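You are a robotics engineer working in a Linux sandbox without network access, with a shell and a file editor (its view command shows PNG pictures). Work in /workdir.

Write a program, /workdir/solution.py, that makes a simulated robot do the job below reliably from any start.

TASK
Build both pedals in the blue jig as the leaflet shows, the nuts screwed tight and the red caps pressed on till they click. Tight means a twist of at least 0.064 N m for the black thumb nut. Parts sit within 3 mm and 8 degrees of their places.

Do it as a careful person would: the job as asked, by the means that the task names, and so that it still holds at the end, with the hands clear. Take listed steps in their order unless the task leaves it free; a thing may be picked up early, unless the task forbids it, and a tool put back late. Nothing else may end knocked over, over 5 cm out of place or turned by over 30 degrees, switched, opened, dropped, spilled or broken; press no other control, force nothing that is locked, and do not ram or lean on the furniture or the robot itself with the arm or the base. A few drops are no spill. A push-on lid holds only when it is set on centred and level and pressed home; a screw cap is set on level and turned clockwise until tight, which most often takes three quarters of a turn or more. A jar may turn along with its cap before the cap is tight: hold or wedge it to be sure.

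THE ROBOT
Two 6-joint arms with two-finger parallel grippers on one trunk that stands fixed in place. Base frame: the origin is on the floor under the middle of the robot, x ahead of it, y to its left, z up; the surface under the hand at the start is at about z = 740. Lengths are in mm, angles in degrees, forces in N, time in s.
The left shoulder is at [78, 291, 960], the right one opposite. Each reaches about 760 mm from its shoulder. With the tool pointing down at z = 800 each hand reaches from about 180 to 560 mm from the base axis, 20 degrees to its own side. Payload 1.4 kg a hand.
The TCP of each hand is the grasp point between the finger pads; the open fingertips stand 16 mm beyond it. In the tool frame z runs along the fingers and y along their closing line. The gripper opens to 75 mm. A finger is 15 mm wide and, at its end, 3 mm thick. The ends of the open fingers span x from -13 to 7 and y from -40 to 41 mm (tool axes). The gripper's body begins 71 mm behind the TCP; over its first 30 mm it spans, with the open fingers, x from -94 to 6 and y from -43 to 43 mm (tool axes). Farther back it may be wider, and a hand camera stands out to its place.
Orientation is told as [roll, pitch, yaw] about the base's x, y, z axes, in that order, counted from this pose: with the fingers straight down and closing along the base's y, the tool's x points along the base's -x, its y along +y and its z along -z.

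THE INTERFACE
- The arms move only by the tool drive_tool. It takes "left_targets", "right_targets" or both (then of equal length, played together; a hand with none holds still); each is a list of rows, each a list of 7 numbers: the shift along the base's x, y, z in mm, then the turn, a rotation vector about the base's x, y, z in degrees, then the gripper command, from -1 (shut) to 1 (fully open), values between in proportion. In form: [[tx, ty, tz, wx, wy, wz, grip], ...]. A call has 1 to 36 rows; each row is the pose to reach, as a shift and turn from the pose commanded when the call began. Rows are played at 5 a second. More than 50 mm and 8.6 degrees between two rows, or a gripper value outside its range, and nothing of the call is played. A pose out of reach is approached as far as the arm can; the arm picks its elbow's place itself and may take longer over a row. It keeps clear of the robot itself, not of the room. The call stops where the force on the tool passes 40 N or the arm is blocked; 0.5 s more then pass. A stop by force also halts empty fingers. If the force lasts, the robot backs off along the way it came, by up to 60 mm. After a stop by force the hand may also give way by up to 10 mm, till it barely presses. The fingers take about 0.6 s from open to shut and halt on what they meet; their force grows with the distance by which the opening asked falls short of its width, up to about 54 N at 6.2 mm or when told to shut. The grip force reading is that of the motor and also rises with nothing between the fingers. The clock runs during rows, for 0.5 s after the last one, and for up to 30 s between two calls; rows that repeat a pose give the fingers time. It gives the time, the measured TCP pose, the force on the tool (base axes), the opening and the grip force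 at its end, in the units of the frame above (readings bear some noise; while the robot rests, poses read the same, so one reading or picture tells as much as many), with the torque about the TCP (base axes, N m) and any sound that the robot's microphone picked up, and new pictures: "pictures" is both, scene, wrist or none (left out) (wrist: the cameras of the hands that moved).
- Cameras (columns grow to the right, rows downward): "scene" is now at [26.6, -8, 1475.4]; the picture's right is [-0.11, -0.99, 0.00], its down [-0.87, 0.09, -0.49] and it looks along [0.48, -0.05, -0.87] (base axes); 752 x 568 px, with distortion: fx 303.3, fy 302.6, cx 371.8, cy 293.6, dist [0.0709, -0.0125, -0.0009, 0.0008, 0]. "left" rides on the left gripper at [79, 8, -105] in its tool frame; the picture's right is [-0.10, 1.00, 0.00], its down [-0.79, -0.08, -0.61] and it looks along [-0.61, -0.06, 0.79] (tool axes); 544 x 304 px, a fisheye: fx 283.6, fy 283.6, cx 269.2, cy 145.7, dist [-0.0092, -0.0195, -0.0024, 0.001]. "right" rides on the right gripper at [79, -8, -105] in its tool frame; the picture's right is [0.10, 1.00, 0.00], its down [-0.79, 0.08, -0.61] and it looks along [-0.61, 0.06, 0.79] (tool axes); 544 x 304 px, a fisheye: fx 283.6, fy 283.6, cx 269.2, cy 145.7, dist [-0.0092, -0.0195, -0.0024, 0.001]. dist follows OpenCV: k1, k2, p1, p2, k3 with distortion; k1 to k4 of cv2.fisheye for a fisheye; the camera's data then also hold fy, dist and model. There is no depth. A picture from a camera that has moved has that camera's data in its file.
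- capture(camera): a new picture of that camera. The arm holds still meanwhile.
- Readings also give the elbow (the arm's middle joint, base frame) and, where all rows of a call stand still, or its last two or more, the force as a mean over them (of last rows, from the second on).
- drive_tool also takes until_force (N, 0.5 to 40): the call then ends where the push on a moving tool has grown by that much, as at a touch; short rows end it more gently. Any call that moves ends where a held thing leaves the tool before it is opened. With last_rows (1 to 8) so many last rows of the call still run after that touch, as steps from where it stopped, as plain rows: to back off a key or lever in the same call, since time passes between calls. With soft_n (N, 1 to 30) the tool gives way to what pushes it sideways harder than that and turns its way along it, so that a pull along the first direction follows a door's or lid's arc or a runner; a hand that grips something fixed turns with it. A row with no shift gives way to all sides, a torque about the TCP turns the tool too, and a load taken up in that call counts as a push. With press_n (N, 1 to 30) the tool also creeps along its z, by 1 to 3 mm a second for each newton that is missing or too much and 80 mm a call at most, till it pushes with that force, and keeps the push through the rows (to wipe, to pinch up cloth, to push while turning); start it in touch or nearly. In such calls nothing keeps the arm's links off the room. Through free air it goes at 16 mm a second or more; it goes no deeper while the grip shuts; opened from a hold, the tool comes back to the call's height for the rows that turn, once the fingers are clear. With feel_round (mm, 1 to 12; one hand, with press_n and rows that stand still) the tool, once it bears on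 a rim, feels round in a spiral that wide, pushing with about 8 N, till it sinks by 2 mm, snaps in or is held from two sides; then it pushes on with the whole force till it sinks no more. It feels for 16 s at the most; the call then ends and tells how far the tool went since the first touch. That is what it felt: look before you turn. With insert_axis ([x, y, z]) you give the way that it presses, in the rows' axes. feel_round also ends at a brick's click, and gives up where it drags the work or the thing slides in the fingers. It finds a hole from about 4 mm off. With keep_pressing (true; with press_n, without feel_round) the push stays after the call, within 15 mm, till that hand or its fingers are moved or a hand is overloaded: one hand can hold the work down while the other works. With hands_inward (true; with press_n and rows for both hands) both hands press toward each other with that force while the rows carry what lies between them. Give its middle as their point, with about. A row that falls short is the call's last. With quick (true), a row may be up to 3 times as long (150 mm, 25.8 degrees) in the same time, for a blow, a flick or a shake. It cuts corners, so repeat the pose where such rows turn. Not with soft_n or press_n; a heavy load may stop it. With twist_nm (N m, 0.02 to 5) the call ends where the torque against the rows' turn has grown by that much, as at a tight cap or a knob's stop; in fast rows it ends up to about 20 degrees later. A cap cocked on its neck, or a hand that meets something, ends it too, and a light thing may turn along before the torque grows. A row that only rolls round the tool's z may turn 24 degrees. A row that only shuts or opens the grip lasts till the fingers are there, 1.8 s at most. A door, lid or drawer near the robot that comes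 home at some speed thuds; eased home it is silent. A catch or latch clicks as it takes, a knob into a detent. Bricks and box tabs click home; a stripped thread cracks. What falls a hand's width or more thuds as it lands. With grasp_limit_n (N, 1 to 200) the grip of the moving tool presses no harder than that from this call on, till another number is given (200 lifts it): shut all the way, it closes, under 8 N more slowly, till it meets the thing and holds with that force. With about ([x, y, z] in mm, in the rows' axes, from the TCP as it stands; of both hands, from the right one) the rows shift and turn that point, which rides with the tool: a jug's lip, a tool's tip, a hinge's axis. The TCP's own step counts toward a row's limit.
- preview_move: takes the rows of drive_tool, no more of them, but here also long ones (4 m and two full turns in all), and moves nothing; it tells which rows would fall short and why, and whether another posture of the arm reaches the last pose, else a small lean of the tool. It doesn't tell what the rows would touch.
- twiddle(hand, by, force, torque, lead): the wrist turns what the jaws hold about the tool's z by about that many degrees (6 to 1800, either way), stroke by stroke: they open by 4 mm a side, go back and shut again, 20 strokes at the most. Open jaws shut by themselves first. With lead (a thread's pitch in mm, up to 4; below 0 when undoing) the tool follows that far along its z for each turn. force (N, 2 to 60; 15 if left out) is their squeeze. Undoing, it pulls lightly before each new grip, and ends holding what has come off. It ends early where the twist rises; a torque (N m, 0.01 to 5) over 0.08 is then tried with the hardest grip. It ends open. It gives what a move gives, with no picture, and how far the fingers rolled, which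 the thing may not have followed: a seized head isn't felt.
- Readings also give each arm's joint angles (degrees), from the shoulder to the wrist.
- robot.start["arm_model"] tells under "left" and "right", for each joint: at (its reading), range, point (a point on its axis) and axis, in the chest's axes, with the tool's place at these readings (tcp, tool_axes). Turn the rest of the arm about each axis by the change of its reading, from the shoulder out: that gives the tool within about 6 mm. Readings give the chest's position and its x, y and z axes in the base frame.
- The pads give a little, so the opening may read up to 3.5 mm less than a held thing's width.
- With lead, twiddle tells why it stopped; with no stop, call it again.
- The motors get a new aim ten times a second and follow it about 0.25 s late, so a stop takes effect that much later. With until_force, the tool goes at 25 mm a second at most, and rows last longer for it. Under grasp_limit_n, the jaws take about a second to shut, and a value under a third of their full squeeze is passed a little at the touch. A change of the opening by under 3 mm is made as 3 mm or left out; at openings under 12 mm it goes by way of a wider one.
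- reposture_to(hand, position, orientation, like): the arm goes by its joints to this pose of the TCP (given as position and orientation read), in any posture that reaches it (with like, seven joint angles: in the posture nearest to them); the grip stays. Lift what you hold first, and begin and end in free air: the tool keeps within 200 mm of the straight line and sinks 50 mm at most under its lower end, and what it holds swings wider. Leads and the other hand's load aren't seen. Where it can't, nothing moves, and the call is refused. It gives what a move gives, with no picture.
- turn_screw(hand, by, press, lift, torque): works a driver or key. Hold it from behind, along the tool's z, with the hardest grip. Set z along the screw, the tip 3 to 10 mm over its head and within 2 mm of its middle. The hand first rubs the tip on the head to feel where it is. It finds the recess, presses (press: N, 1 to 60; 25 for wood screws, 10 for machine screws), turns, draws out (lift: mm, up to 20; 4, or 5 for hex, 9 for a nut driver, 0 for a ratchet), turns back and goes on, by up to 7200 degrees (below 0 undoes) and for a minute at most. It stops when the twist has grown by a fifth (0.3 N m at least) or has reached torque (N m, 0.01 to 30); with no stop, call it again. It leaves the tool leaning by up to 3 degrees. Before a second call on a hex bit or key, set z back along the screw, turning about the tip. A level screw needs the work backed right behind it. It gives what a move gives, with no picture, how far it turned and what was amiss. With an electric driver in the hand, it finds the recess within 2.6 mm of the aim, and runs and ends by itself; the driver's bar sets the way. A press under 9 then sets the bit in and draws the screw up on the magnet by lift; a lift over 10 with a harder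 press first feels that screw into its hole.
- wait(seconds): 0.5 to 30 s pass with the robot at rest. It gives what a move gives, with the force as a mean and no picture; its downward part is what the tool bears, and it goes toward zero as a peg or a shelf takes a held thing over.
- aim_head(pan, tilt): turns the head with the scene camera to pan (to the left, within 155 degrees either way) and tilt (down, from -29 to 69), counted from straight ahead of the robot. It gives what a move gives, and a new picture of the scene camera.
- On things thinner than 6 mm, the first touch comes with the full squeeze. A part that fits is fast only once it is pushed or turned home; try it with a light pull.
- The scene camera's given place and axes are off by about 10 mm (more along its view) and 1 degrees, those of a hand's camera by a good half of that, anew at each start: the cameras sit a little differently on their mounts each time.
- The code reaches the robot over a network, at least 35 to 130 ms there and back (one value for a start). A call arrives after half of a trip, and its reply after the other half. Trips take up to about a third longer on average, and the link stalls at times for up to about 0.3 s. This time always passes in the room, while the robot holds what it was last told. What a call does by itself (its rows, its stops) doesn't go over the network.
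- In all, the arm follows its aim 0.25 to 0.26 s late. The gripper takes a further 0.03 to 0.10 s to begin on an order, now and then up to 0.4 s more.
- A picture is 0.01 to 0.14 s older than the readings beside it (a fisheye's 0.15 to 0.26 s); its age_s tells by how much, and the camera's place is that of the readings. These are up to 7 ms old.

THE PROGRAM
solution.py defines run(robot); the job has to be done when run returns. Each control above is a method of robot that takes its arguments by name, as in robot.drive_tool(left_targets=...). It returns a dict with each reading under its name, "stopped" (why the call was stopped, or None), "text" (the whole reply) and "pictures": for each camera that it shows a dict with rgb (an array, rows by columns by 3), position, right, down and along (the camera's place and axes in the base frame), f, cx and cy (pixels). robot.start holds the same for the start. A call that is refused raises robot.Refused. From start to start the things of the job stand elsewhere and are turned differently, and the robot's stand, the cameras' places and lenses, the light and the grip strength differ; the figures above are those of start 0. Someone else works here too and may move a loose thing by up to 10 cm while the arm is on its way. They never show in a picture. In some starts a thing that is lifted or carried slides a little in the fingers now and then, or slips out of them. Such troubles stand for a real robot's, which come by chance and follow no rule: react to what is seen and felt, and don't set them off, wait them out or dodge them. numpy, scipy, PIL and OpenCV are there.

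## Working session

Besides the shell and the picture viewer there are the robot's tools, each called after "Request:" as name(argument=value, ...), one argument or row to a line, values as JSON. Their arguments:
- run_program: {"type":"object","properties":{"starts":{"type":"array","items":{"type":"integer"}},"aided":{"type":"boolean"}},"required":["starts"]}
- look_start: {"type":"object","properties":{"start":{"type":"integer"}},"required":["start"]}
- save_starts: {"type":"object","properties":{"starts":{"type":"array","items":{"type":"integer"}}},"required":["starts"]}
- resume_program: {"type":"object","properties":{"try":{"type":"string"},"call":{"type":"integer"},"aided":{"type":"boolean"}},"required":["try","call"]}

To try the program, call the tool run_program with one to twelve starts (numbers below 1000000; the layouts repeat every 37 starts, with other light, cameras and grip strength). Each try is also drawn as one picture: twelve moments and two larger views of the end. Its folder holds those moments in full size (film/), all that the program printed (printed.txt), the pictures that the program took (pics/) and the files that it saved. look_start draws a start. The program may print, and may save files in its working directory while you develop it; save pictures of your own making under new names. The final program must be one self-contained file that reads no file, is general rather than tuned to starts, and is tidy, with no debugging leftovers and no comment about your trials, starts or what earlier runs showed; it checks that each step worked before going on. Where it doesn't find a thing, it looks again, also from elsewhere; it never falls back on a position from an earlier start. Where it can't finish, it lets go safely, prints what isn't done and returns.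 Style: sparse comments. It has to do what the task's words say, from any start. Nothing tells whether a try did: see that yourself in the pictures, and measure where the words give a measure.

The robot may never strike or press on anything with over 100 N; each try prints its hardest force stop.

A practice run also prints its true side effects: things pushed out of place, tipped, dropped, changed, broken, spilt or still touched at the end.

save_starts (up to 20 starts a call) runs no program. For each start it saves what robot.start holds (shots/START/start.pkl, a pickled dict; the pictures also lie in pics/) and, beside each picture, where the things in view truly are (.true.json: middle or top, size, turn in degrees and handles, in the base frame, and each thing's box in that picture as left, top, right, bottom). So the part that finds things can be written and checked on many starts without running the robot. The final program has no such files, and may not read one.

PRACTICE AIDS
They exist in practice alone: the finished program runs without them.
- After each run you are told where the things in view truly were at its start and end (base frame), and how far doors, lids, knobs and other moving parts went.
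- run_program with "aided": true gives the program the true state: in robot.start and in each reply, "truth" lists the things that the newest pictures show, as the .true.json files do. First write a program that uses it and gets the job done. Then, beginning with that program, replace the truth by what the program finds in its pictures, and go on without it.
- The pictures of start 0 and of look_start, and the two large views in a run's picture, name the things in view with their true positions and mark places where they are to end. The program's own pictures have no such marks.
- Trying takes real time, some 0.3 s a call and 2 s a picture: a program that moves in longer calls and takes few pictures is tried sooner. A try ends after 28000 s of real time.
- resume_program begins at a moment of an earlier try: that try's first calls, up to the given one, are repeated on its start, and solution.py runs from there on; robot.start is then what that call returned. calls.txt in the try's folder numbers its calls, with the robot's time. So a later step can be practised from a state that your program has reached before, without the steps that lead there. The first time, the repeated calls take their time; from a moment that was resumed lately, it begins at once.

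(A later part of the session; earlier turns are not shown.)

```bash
        lead = merit - max([m for m, a in turned if 25 < a < (155 if either_way else 181)], default=-9)
        say('  inspect', part.kind, f1(place), '->', f1(best.pose.p), f1(best.pose.axis), 'merit %.2f (%.2f %.2f %.2f) lead %.2f' % (merit, *best.parts, lead)) #DEV
        if merit < 0.05 or merit > 0.45 and lead > 0.1:
            break
        place = best.pose @ best.skin.mean(0)
    if best is None or merit < 0.3 or best.found < 0.3:
        return False
    pose = best.pose
    if pose.axis[2] > 0.997 and part.kind not in SYMMETRY:
        pose = Pose(pose.p)
    part.put(pose, hinged(pose.R @ best.skin.mean(0), 0.8, 1.5))
    part.trusted, part.traced, part.misses, part.rise = True, True, 0, 24
    return True


def hunt(cell, part, view=None):
    """Finds a part: where it was last, then from the head, then all over the bench."""
    part.trusted, tried = False, []

    def views():
        if part.traced:
            last = part.pose @ part.skin.mean(0)
            yield glance(cell, np.r_[np.clip(last[:2], *AREA), floor_at(last) + 10]), [last]
        yield view or overview(cell)[1], []
        for x, y in itertools.product((60, 240, -60), (-90, 90, -280, 280)):
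            with contextlib.suppress(Trouble):
                yield glance(cell, np.array([x, y, 0.0])), []

    for seen, places in views():
        sighted = sightings(seen, evidence(seen, cell.scene(), part.kind), part.kind)[:3]
        say('  hunt', part.kind, [('%.2f' % s, f1(p[:2])) for s, p in sighted]) #DEV
        for place in places + [place for _, place in sighted]:
            if all(np.linalg.norm((place - other)[:2]) > 22 for other in tried):
                tried.append(place)
                with contextlib.suppress(Trouble):
                    if inspect(cell, part, place, [seen]):
                        return
    raise Trouble('a %s is not to be found' % part.kind)
''')
E
sed -i 's/def restore(robot)/def resume(robot)/' dev/hooks.py
cat > src/h_work.py <<'E'


SQUEEZE = {'seal': 14, 'cap': 22}
GRIP_FORCE = 30
HOPS = [(0, 0, 0), (0.7, 0, 0), (-0.7, 0, 0), (0, 0.6, 3), (0, -0.6, -3), (1.4, 0, 0), (-1.4, 0, 0), (0.7, 0.6, -5), (-0.7, -0.6, 5),
        (2.2, 0, 0), (-2.2, 0, 0)]  # away from the shoulder, across, turn
SPOTS = [(50, 0)] + [(x, s * y) for x, y in ((55, 70), (55, 125), (45, 190), (45, 250), (150, 168), (175, 265)) for s in (1, -1)]


def ground_axes(hand):
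    """Level directions away from the shoulder and across."""
    away = unit((hand.pose.p - hand.cell.base.local(hand.arm.points[0])) * (1, 1, 0))
    return np.array([away, np.cross(Z, away)])


def follow(cell, view, part):
    """Where the held part no longer shows as expected, finds how it has slid in the fingers."""
    pose, rest, cov, shown, pads = part.pose, part.rest, part.cov, max(part.shown, 10), Z * 7
    best, slid = part.found + 0.13, None
    part.cov = hinged(pads - pose.p, (3, 0.3, 3), (1.5, 8, 3))
    for slide, degrees in itertools.product((0, 4, -4, 8), (0, 10, -10)):
        part.pose = pose.turned(turn(Y, degrees), pads).shifted(-view.pose.R[2] * slide)
        fit([view], cell.scene(), [part], only=[part], reaches=(8, 5, 3, 2))
        score = part.found * min(1, part.shown / shown)
        if score > max(best, 0.4):
            best, slid = score, part.pose
    if slid: say('    SLID', f6(slid.minus(pose)), '%.2f' % best) #DEV
    part.pose, part.rest, part.cov = slid or pose, slid or rest, cov


def watch(cell, hand, *free, learn=True):
    """A look that also keeps track of what the hand holds."""
    view = cell.look(hand, *free, learn=learn)
    if hand.load is not None and hand.load.found < 0.75:
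        follow(cell, view, hand.load)
    return view


def line_up(cell, hand, goal, free, tolerance, tries=4):
    """Looks and corrects till the tool stands at goal(). Only the way across is trimmed finely: the arm does not hold the others."""
    for k in range(tries):
        watch(cell, hand, *free)
        miss = hand.pose.minus(goal())
        away, across = ground_axes(hand) @ miss[:3]
        say('    miss %.1f %.1f %.1f' % (away, across, miss[2]), f1(np.degrees(miss[3:])), st(hand)) #DEV
        near = abs(across) < tolerance and abs(away) < tolerance + 1.2 and abs(miss[2]) < 2.6
        if near and np.degrees(np.linalg.norm(miss[3:5])) < 1.5 and abs(np.degrees(miss[5])) < 3 or k == tries - 1:
            break
        hand.drive([goal()], pace=1.2 if np.linalg.norm(miss[:3]) < 5 else 4, trim=0.25)


def pick(cell, part, leg):
    hand, grip = leg.hand, leg.grip
    held = part.pose.inv() @ leg.source @ grip.pose
    say('pick', part.kind, f1(part.pose.p), show(leg), stamp(cell)) #DEV

    def goal():
        return (part.pose @ held).shifted(-Z * 0.7)

    cell.travel(hand, goal().shifted(leg.approach), grip.opening)
    cell.look(hand, part)
    if part.shown > 10 and part.found < 0.22:
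        part.trusted = False
        raise Trouble('the %s is not where it was' % part.kind)
    hand.drive([goal().shifted(leg.approach * share) for share in (0.85, 0)], pace=7, dwell=2)
    line_up(cell, hand, goal, [part], 1.0, 3)
    if np.linalg.norm(hand.pose.p - goal().p) < 5:
        hand.drive([hand.pose], 0, dwell=6, loose=True, grasp_limit_n=SQUEEZE.get(part.kind, GRIP_FORCE))
        say('  shut', st(hand)) #DEV
    if not -3.5 < hand.gap - grip.width < 1.5:
        part.trusted = False
        hand.drive([], grip.opening, dwell=3)
        hand.drive([hand.pose.shifted(leg.approach)], pace=7)
        raise Trouble('the fingers did not get the %s' % part.kind)
    pose = hand.pose.inv() @ part.pose @ held @ grip.pose.inv()
    pose = pose.shifted(-Y * (pose @ grip.point)[1])
    part.put(pose, hinged(pose.R @ grip.point, (0.6, 0.3, 0.6), (1, 2, 1.5)), hand)
    part.solids, part.waiting = SHADED.get(part.kind, part.solids), False
    hand.load, hand.width = part, hand.gap
    hand.drive([hand.pose.shifted(Z * part.rise)], pace=7, loose=True)
    watch(cell, hand, part)
    part.rest = part.pose


def tool_for(part, target, like):
    """The tool's pose that brings the held part to the target; a round part keeps the hand as near to `like` as it can."""
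    if part.kind in SYMMETRY:
        return target @ part.pose.inv()
    R = swing(like.R @ part.pose.axis, target.axis) @ like.R
    return Pose(target.p - R @ part.pose.p, R)


def spots_for(part, room, rests, waiting=False):
    """Free places on the board. A part that is to wait there must not stand in front of the jig."""
    shape, points, stops = Silhouette(part.kind, [], []), room.points[room.points[:, 2] > 1], []
    for place, (cost, rest) in itertools.product(SPOTS, enumerate(rests)):
        ready = part.kind not in STRAYS or rest[2, 2] > 0.9 and (not waiting or part.kind == 'cap' or place[0] > 100)
        for yaw in range(0, SYMMETRY.get(part.kind, 1) if abs(rest[2, 2]) > 0.9 else 360, 30):
            pose = shape.resting(place, turn(Z, yaw) @ rest, 0)
            near = pose.local(points)
            near = near[np.linalg.norm(near - shape.middle, axis=1) < shape.radius + 12]
            if not len(near) or min(solid.distance(near).min() for solid in part.solids) > 9:
                stops.append(Stop(pose, 10, range(7 if part.kind in RINGS else 1), cost, ready))
    return stops


def set_down(cell, part, leg):
    hand, like = leg.hand, leg.target @ leg.grip.pose
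    say('set down', part.kind, f1(leg.target.p), f1(leg.target.axis), stamp(cell)) #DEV

    def tool(height):
        return tool_for(part, leg.target.shifted(Z * height), like)

    cell.travel(hand, tool(leg.drop + 18))
    line_up(cell, hand, lambda: tool(leg.drop + 12), [part], 2.5, 2)
    hand.drive([tool(leg.drop - 2.5)], pace=2.5, dwell=2, loose=True)
    say('  down', f6(where(part).minus(leg.target)), st(hand)) #DEV
    hand.release()
    part.trusted = False
    hand.drive([hand.pose.shifted(leg.retreat)], pace=7, loose=True)
    hunt(cell, part)
    part.waiting = leg.stop.ready and np.linalg.norm(part.pose.p - leg.target.p) < 15


def put_away(cell, hand):
    """Stands what the hand holds on a free spot."""
    part, tool = hand.load, hand.load.pose.inv()
    grip, room = Grip(tool @ (0.3, 0, 6), tool.R, hand.width + 1, 6, 0), Room(cell.obstacles())
    for rests in (RESTS[part.kind][:1], RESTS[part.kind]):
        here = Stop(where(part), 0, room=Room([cell.trunk]))
        for leg in Router([hand], [grip], part, room, here, spots_for(part, room, rests)).legs():
            return set_down(cell, part, leg)
    raise Trouble('there is no place for the %s' % part.kind)


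def route(cell, part, others, tried=(), later=None):
    """The carries that take a part to its seat. With the room as it will be `later`, the last one begins where the part can wait."""
    room, best = Room(others), []
    ready = part.waiting if later else part.kind not in STRAYS or part.pose.axis[2] > 0.9
    start, goal = Stop(part.pose, part.rise, ready=ready), part.seat.stop(later)
    for most, rests in enumerate([(), RESTS[part.kind][:1], RESTS[part.kind]], 1):
        if ready or rests:
            spots = spots_for(part, room, rests, bool(later))
            legs = Router(cell.hands, grips_of(part.kind), part, room, start, [goal], spots, tried).legs(most)
            best = min(best, legs, key=cost_of)
            if cost_of(best) < 8 * most:
                break
    return best


def cost_of(legs):
    return legs[0].cost if legs else np.inf


def touching(a, b):
    return min(solid.distance(b.pose.local(a.pose @ a.skin)).min() for solid in b.solids) < 3


def blocker(cell, part, legs, busy):
    """A loose part that has to be moved before this one, if any."""
    seated = Thing(part.kind, part.solids, part.seat.home)

    def distance(other):
        return min(np.linalg.norm((other.pose.p - end.pose.p)[:2]) for end in (part, seated))

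    near = sorted((p for p in cell.parts if p.kind in STRAYS and not p.done and p not in busy and distance(p) < 230), key=distance)
    for other in near:
        if touching(other, seated) or part.kind not in STRAYS and touching(other, part):
            return other
    if cost_of(legs) > 7 * len(legs):
        for other in near:
            if cost_of(route(cell, part, cell.obstacles(part, other))) < cost_of(legs) - 4:
                return other
    return near[0] if near and not legs else None


def bring(cell, part, tried=(), later=None, busy=()):
    """Clears the way and sets the part down as often as needed till one carry takes it to its seat; gives that carry."""
    busy = [*busy, part]
    for _ in range(6):
        legs = route(cell, part, cell.obstacles(part), tried, later)
        say('route', part.kind, ' > '.join(map(show, legs)), '%.1f' % cost_of(legs), 'to wait' * bool(later), stamp(cell)) #DEV
        if later and len(legs) == 1:
            return legs[0]
        other = blocker(cell, part, legs, busy)
        if other:
            say('in the way', other.kind, f1(other.pose.p)) #DEV
            other.waiting = False
            bring(cell, other, later=Room(outlook(cell, other)), busy=busy)
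        elif len(legs) == 1:
            return legs[0]
        elif legs:
            with noted(tried, legs[0]):
                pick(cell, part, legs[0])
                set_down(cell, part, legs[0])
        else:
            break
    raise Trouble('there is no way to carry the %s' % part.kind)


@contextlib.contextmanager
def noted(tried, leg):
    """Notes the hand and grip of a carry that fails, so that the next plan prefers others."""
    try:
        yield
    except Trouble:
        if isinstance(tried, list):
            tried.append((leg.hand, leg.grip))
        raise


def outlook(cell, part):
    """The obstacles as they will stand when the part's turn comes."""
    step = list(STEPS).index
    built = [other for other in cell.parts if other is not part and step(other.kind) <= step(part.kind)]
    return cell.obstacles(part, *built) + [Thing(other.kind, other.solids, other.seat.home) for other in built]
E
cat > src/i_steps.py <<'E'


STEPS = {  # the leaflet's order: height of the foot, heights to let go at, edges on the way down (height, how true the aim must be)
    'spindle': (4, [0], [(16, 0.5), (11, 0), (4.7, 0)]),
    'seal': (24, range(0, 50, 4), [(100, 0.8)]),
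    'large bearing': (28, range(0, 50, 4), [(96, 0.8)]),
    'body': (28, [0], [(96, 0.8), (89, 0), (10, 0.5), (7, 0)]),
    'small bearing': (102, range(14), [(22, 0.35), (13, 0)]),
    'bush': (108, range(14), [(16, 0.35), (7, 0)]),
    'nut': (115.6, [3], [(8.4, 0.35)]),
    'cap': (104, [0], [(23, 0.8)]),
    'reflector': (42, range(0, 22, 2), [(52, 0.3)])}
TIGHT = 0.13  # N m, with a margin over what is asked


class Seat:
    """Where a part belongs. The pedal tells which of its parts are in place, by kind."""

    def __init__(self, kind, y, pedal):
        height, self.drops, self.edges = STEPS[kind]
        self.kind, self.home, self.pedal = kind, Pose((JIG_X, y, height)), pedal

    @property
    def guides(self):
        return [self.pedal[kind] for kind in ('body', 'spindle') if kind in self.pedal][:1]

    def lean(self):
        """How the pedal stands off its ideal place."""
        return next((guide.pose @ guide.seat.home.inv() for guide in self.guides), Pose())

    def stop(self, room):
        return Stop(self.home, self.edges[0][0] + 5, self.drops, room=room)

    def offset(self, part):
        return (self.lean() @ self.home).local(where(part) @ part.skin.mean(0)) - part.skin.mean(0)

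    def holds(self, part):
        x, y, z = self.offset(part)
        return part.trusted and part.hand is None and np.hypot(x, y) < 2 and z < (7 if self.kind == 'nut' else 1.8)

    def find(self, cell, part, view):
        """Looks for the part in this seat, or caught above it."""
        best, pose, last, top = 0.3, None, part.pose, self.edges[0][0]
        part.trusted = True
        for height in np.arange(5.5 if self.kind == 'nut' else 0, top + 3, 2.5):
            part.put((self.lean() @ self.home).shifted(Z * height), spread((0.4, 0.4, 1.5), 2))
            fit([view], cell.scene(), [part], only=[part], reaches=(4, 2, 2))
            score = part.found * min(1, part.shown / 8)
            if score > best and self.offset(part)[2] > -1.8:
                best, pose = score, part.pose
                if score > 0.45 and self.holds(part):
                    break
        part.put(pose or last, spread(0.5, 1.5))
        part.trusted, part.misses, part.rise = pose is not None, 0, top + 8 - self.offset(part)[2]
        say('  in seat', part.kind, f1(self.offset(part)), '%.2f' % best, part.shown, part.trusted) #DEV
        return part.trusted

    def take(self, part):
        part.put(self.home, hinged(Z * (10 - self.home.p[2]), (0.25, 0.25, 0.1), (0.35, 0.35, 1)))
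        part.done, self.pedal[self.kind] = True, part


def held_at(part, leg, height, hop=(0, 0, 0)):
    """The tool's pose that holds the part so high above its seat."""
    target = (part.seat.lean() @ leg.target).shifted(Z * height + np.array(hop[:2]) @ ground_axes(leg.hand))
    return tool_for(part, Pose(target.p, turn(Z, hop[2]) @ target.R), leg.target @ leg.grip.pose)


def lower(cell, part, leg, end):
    """Lowers the held part toward its seat; where it lands on an edge it is lifted and aimed anew."""
    hand, seat, hops = leg.hand, part.seat, iter(HOPS)
    cell.travel(hand, held_at(part, leg, seat.edges[0][0] + 16))
    for edge, tolerance in seat.edges:
        hop = (0, 0, 0)
        while True:
            if tolerance:
                if seat.offset(part)[2] > edge + 25:
                    hand.drive([held_at(part, leg, edge + 12)], pace=8, dwell=0, loose=True)
                hand.drive([held_at(part, leg, edge + 5.5, hop)], pace=3)
                line_up(cell, hand, lambda: held_at(part, leg, edge + 5.5, hop), [part, *seat.guides], tolerance)
            hand.drive([held_at(part, leg, max(edge - 6, end - 1.5), hop)], pace=2, dwell=2, loose=True)
            height = seat.offset(part)[2]
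            if height > edge - 3.5:
                view = watch(cell, hand, part, learn=False)
                height = seat.offset(part)[2] + view.pose.p[2] - hand.pose.p[2]
            say('  edge %.0f at %.1f' % (edge, height), f1(ground_axes(hand) @ seat.offset(part)), st(hand)) #DEV
            if height < edge - 1.2:
                break
            hop, tolerance = next(hops, None), 0.35
            hand.drive([hand.pose.shifted(Z * (9 if hop else seat.edges[0][0] + 12 - height))], pace=5, dwell=0, loose=True)
            if hop is None:
                raise Trouble('the %s does not go on' % part.kind)
    if edge - 6 > end - 1:
        hand.drive([held_at(part, leg, end - 1.5)], pace=8 if edge - end > 20 else 2, dwell=2, loose=True)
    say('  lowered', f1(seat.offset(part)), st(hand)) #DEV


def press_on(cell, cap, leg):
    """Presses the held cap straight down, harder and harder, till it snaps."""
    hand = leg.hand
    line_up(cell, hand, lambda: held_at(cap, leg, 9), [cap, *cap.seat.guides], 0.5)
    rest, drift = held_at(cap, leg, 3), np.zeros(6)
    hand.drive([rest], pace=2, loose=True)
    hand.sounds = ''
    for force in range(5, 36, 3):
        snapped = 'snap' in hand.sounds or 'click' in hand.sounds
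        hand.drive([hand.pressing(rest, force).moved(-drift)], pace=3, loose=True)
        drift += 0.7 * hand.pose.minus(rest) * (1, 1, 0, 1, 1, 0)
        say('  press', force, f6(hand.pose.minus(rest)), st(hand), hand.sounds) #DEV
        if snapped:
            break
    hand.drive([rest.shifted(-Z * 3)], pace=5, loose=True)


def widest_sweep(cell, nut, options):
    """Of these hands and grips, the one that turns the nut farthest in a stroke, and its headings, clockwise."""
    room, sweeps = Room(cell.obstacles(nut)), []
    headings = np.arange(176, -180, -4)
    for hand, grip in options:
        poses = [Pose(nut.seat.home.p, turn(Z, heading)) @ grip.pose for heading in headings]
        cost = hand.reach(np.array([pose.p for pose in poses]), np.array([pose.R for pose in poses]))[1]
        clear = [c < 1.4 and room.clearance(pose, hand.shape(grip.opening)) > 2 for pose, c in zip(poses, cost)]
        for free, run in itertools.groupby(range(len(poses)), clear.__getitem__):
            run = headings[list(run)][:56]
            if free and len(run) > 4:
                sweeps.append((len(run) - 3 * awkwardness(poses[0].R[None])[0] - 2 * hand.parked, hand, grip, run[::2]))
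    return max(sweeps, key=lambda sweep: sweep[0], default=(0, None, None, []))[1:]


def start_thread(cell, nut, leg):
    """Sets the held nut on the spindle and gives it its first turn."""
    headings = widest_sweep(cell, nut, [(leg.hand, leg.grip)])[2][1:]
    say('  first stroke', headings[:1], headings[-1:]) #DEV
    if len(headings):
        leg.target = Pose(leg.target.p, turn(Z, headings[0]))
    lower(cell, nut, leg, leg.drop)
    if len(headings):
        first, centre = held_at(nut, leg, 4), nut.seat.lean() @ nut.seat.home.p
        leg.hand.drive([first.turned(turn(Z, heading - headings[0]), centre) for heading in headings], twist_nm=0.1)


def tighten(cell, nut):
    """Turns the nut in strokes, the hand circling it, till the twist has twice stopped the hand with the nut down."""
    seat, grips = nut.seat, [grip for grip in grips_of('nut') if not grip.cost]
    hand, grip, headings = widest_sweep(cell, nut, itertools.product(cell.hands, grips))
    if hand is None:
        raise Trouble('no hand can turn the nut')
    say('tighten', hand.side, hd(grip.pose.R), headings[0], headings[-1], stamp(cell)) #DEV
    height, firm = seat.offset(nut)[2], 0

    def circle(headings, sink=0.0):
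        centre = seat.lean() @ seat.home.p + Z * (height - sink)
        return [Pose(centre, turn(Z, heading)) @ grip.pose for heading in headings]

    cell.travel(hand, circle(headings[:1], -24)[0], grip.opening)
    cell.look(hand, *seat.guides)
    hand.drive(circle(headings[:1]), pace=7)
    for _ in range(3200 // (headings[0] - headings[-1]) + 4):
        nut.put((seat.lean() @ seat.home).shifted(Z * height), spread((0.3, 0.3, 0.6), 1))
        cell.look(hand, nut, *seat.guides)
        height = max(seat.offset(nut)[2], -0.5)
        hand.drive(circle(headings[:1]), 0, dwell=4, grasp_limit_n=45 if firm else GRIP_FORCE)
        gripped = abs(hand.gap - grip.width) < 2.5
        reply = hand.drive(circle(headings[1:], 1.2 if height > 5 else 0.5), twist_nm=TIGHT if firm else 0.09) if gripped else {}
        stopped = 'torque' in (reply.get('stopped') or '')
        passed = headings[headings > (hand.pose @ grip.pose.inv()).yaw - 4]
        say('  stroke h %.1f firm %d stopped %d after %d' % (height, firm, stopped, 8 * len(passed)), st(hand), f1(100 * np.array(reply.get(hand.side + '_moment', 0)))) #DEV
        hand.drive([], grip.opening, dwell=1)
        tight = gripped and height < 2 and (firm and stopped and len(passed) < 7 or firm > 3)
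        if tight or not gripped:
            break
        firm = firm + 1 if stopped or height < 0.2 else 0
        height -= 8 * len(passed) / 360 * (not stopped)
        hand.drive(circle(passed[::-1]))
    hand.drive([hand.pose.shifted(Z * 24)], pace=8)
    if not tight:
        nut.trusted = False
        raise Trouble('the nut does not get tight')


def fit_in(cell, part, leg):
    hand, seat = leg.hand, part.seat
    if part.kind == 'nut':
        start_thread(cell, part, leg)
    elif part.kind == 'cap':
        lower(cell, part, leg, 10.5)
        press_on(cell, part, leg)
    else:
        lower(cell, part, leg, leg.drop)
    hand.release()
    part.put(seat.lean() @ seat.home, spread(0.5, 1.5))
    if part.kind == 'reflector':
        body = seat.pedal['body']
        side = body.pose.local(seat.home.p)[1]
        body.solids = [solid for solid in body.solids if solid.seen or solid.centre[1] * side < 0]
    seat.find(cell, part, cell.look(hand))
    clear = max(leg.retreat[2], seat.edges[0][0] + 14 - leg.drop if part.kind in RINGS else 0)
    hand.drive([hand.pose.shifted(np.r_[leg.retreat[:2], clear])], pace=10, loose=True)


def relocate(cell, part):
    """Finds a part again; if it was last at its seat, there first."""
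    seat, views = part.seat, []
    if np.hypot(*seat.offset(part)[:2]) < 30:
        part.trusted = False
        for height in (5, seat.edges[0][0], 5):
            views.append(glance(cell, seat.home.p + Z * height, views))
            if seat.find(cell, part, views[-1]):
                return
    hunt(cell, part)


def recover(cell):
    """Frees the hands, and finds again whatever is not where it was thought to be."""
    if cell.adrift:
        survey(cell)
    for hand in cell.hands:
        if hand.load is not None:
            put_away(cell, hand)
    for part in cell.parts:
        if not part.trusted or part.misses > 1:
            relocate(cell, part)


def survey(cell):
    """Finds the board, shows it to both hands, and gives the head's view of it."""
    base, view = overview(cell)
    cell.settle(base)
    cell.adrift = False
    say('base', f1(base.p), '%.1f' % base.yaw) #DEV
    for hand, side in zip(cell.hands, (1, -1)):
        hand.P[19:25, 19:25] += np.diag(hand.SPREADS[19:25] ** 2) * (np.trace(hand.P[19:22, 19:22]) < 200)
        glance(cell, np.array([75, 60 * side, 0.0]), hands=[hand])
    return view


def allot(cell):
    """Gives each part a seat, the leftmost part of a kind the leftmost seat."""
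    pedals = {y: {} for y in (-SOCKET_Y, SOCKET_Y)}
    for kind in STEPS:
        offsets = (-CHANNEL_Y, CHANNEL_Y) if kind == 'reflector' else (0,)
        parts = sorted((part for part in cell.parts if part.kind == kind), key=lambda part: (part.pose @ part.skin.mean(0))[1])
        for part, (y, offset) in zip(parts, itertools.product(pedals, offsets)):
            part.seat = Seat(kind, y + offset, pedals[y])


def fetch_early(cell, part):
    """Moves a part to where it can wait, if the growing pedals would make it hard to get at."""
    later = outlook(cell, part)
    cost = cost_of(route(cell, part, later))
    say('later', part.kind, f1(part.pose.p), '%.1f' % cost, stamp(cell)) #DEV
    if cost > 9 and (np.isinf(cost) or cost_of(route(cell, part, cell.obstacles(part), later=Room(later))) < cost - 2):
        bring(cell, part, later=Room(later))


def install(cell, part, tried):
    if not part.seat.holds(part):
        leg = bring(cell, part, tried)
        with noted(tried, leg):
            pick(cell, part, leg)
            fit_in(cell, part, leg)
    if not part.trusted:
        relocate(cell, part)
    if not part.seat.holds(part):
        raise Trouble('the %s did not reach its seat' % part.kind)
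    if part.kind == 'nut':
        tighten(cell, part)
    part.seat.take(part)


def persist(cell, step, *arguments, tries=6):
    for k in range(tries):
        try:
            recover(cell)
            return step(cell, *arguments)
        except (Trouble, cell.robot.Refused) as trouble:
            print('Trying again:' if k < tries - 1 else 'Giving up:', trouble)
            say('TROUBLE', trouble, stamp(cell)) #DEV
    raise Trouble('a step failed %d times' % tries)
E
cat > src/z_run.py <<'E'


def prepare(cell):
    for hand in cell.hands:
        hand.calibrate(cell.robot.start['pictures'][hand.side])
    view = survey(cell)
    for part in cell.parts:
        if not part.trusted:
            hunt(cell, part, view)
    allot(cell)
    checkpoint(cell) #DEV


def build(cell):
    for part in cell.parts:
        if part.kind in STRAYS and not any(other.done for other in cell.parts):
            with contextlib.suppress(Trouble):
                persist(cell, fetch_early, part, tries=3)
    for k, kind in enumerate(STEPS):
        parts = [part for part in cell.parts if part.kind == kind and not part.done]
        for part in sorted(parts, key=lambda part: part.seat.home.p[1], reverse=k % 2 == 1):
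            persist(cell, install, part, [])
            checkpoint(cell) #DEV


def withdraw(cell):
    """Sets down whatever is still held, and takes the hands out of the way."""
    for hand in cell.hands:
        with contextlib.suppress(Trouble, cell.robot.Refused):
            if hand.load is not None:
                put_away(cell, hand)
        with contextlib.suppress(Trouble, cell.robot.Refused):
            if hand.load is not None:
                hand.drive([hand.pose.shifted(-Z * (hand.pose.p[2] + THICKNESS))], pace=5, until_force=6)
                hand.release()
                hand.drive([hand.pose.shifted(Z * 60)], pace=8)
    for hand in cell.hands:
        with contextlib.suppress(Trouble, cell.robot.Refused):
            cell.park(hand)


def run(robot):
    robot = Counted(robot) #DEV
    cell = Cell(robot)
    if STATE: cell = resume(robot._r) #DEV
    try:
        if not STATE: #DEV
            prepare(cell) #DEV
        build(cell)
    except (Trouble, robot.Refused) as trouble:
        print('Stopped:', trouble)
    withdraw(cell)
    missing = [part.kind for part in cell.parts if not part.done]
    print('Not fitted: ' + ', '.join(missing) if missing else 'Both pedals are built.')
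    say('END', missing, stamp(cell)) #DEV
E
cat > dev/hooks.py <<'E'
import pickle, time as _time
LOG=[]; _T0=_time.time()
def f1(v): return '['+' '.join('%.1f'%a for a in np.ravel(v))+']'
def f6(e): return f1(e[:3])+f1(np.degrees(e[3:]))
def say(*a):
    with open('log.txt','a') as f: print(*a,file=f)
def note(tag,hand,view,expected,found,free,poses):
    n=len(LOG); cell=hand.cell
    rec=dict(n=n,side=hand.side,png=cv2.imencode('.png',view.rgb)[1],lens=(view.f,view.c,view.dist,view.fisheye),pose=(view.pose.p,view.pose.R),expected=(expected.p,expected.R),mount=(view.mount.p,view.mount.R),cov=view.cov,gap=hand.gap,
        read=(hand.read.p,hand.read.R),q=hand.q,slack=hand.slack,base=(cell.base.p,cell.base.R),found=found,call=cell.robot.n,
        parts=[(t.kind,t.pose.p,t.pose.R,t.hand is not None,t.trusted,t in free,t.cov,poses[free.index(t)].p if t in free else None,poses[free.index(t)].R if t in free else None) for t in cell.parts if t.trusted],
        stats=[(t.kind,t.done,t.shown,t.found) for t in cell.parts if t.trusted])
    LOG.append(n); pickle.dump(rec,open('look_%03d.pkl'%n,'wb'))
    say('  #%d c%d %s %d %.2f e%s'%(n,cell.robot.n,hand.side[0],len(view.miss),found,f6(view.pose.minus(expected))),*['| %s %d %.2f d%s'%(t.kind,t.shown,t.found,f6(t.pose.minus(p))) for t,p in zip(free,poses)])
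class Counted:
    def __init__(s,robot,n=0,start=None): s._r=robot; s.time=0; s.n=n; s.start=start or robot.start; s.Refused=robot.Refused; s.spent={}
    def __getattr__(s,name):
        f=getattr(s._r,name)
        def call(**k):
            t0=_time.time(); s.n+=1; s.last=f(**k); s.time=s.last.get('time',s.time); s.spent[name]=s.spent.get(name,0)+_time.time()-t0
            with open('replies.pkl','ab') as o: pickle.dump((s.n,name,k,{a:b for a,b in s.last.items() if a not in('pictures',)}),o)
            for l in s.last.get('text','').split('\n'):
                if any(w in l for w in('heard','out of reach','leant','left the')): say('  TEXT c%d'%s.n,l[:200])
            return s.last
        return call
import io as _io, sys as _sys
class _P(pickle.Pickler):
    def persistent_id(s,o):
        if isinstance(o,Counted): return ('robot',)
        if isinstance(o,type) and globals().get(o.__name__) is o: return ('class',o.__name__)
        if isinstance(o,list):
            for k,v in SHAPES.items():
                if o is v: return ('shape',k)
    def reducer_override(s,o):
        if isinstance(o,(Block,Turned)): o.outlines={}
        if isinstance(o,Hand): o.shapes={}
        return NotImplemented
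def stamp(c): return '(c%d t%.0f r%.0f)'%(c.robot.n,c.robot.time,_time.time()-_T0)
def checkpoint(c,extra=None):
    n=c.robot.n
    with open('state_%03d.pkl'%n,'wb') as f: _P(f).dump((n,len(LOG),c,extra))
    say('== checkpoint',stamp(c),{k:round(v) for k,v in c.robot.spent.items()})
def resume(robot):
    import base64,zlib
    r=Counted(robot)
    class U(pickle.Unpickler):
        def persistent_load(s,p): return r if p[0]=='robot' else globals()[p[1]] if p[0]=='class' else SHAPES[p[1]]
    r.n,k,c,extra=U(_io.BytesIO(zlib.decompress(base64.b64decode(STATE)))).load()
    LOG.extend(range(k)); r.last=robot.start
    c.board=Thing('board',board_solids())
    return c
def hd(R): return '(%d,%d)'%(round(np.degrees(np.arctan2(-R[0,1],R[1,1]))),round(np.degrees(np.arctan2(-R[2,0],-R[2,2]))))
def show(l): return '%s%s%s g%s d%.0f to%s'%(l.hand.side[0],hd((l.source@l.grip.pose).R),hd((l.target@l.grip.pose).R),f1(l.grip.point[1:]),l.drop,f1(l.target.p[:2]))
def st(hand,r=None): return 'gap %.1f F%s lag%s'%(hand.gap,f1(hand.force),f1(hand.lag))
E
./mk.sh dev
```

```text
2184 solution.py
```

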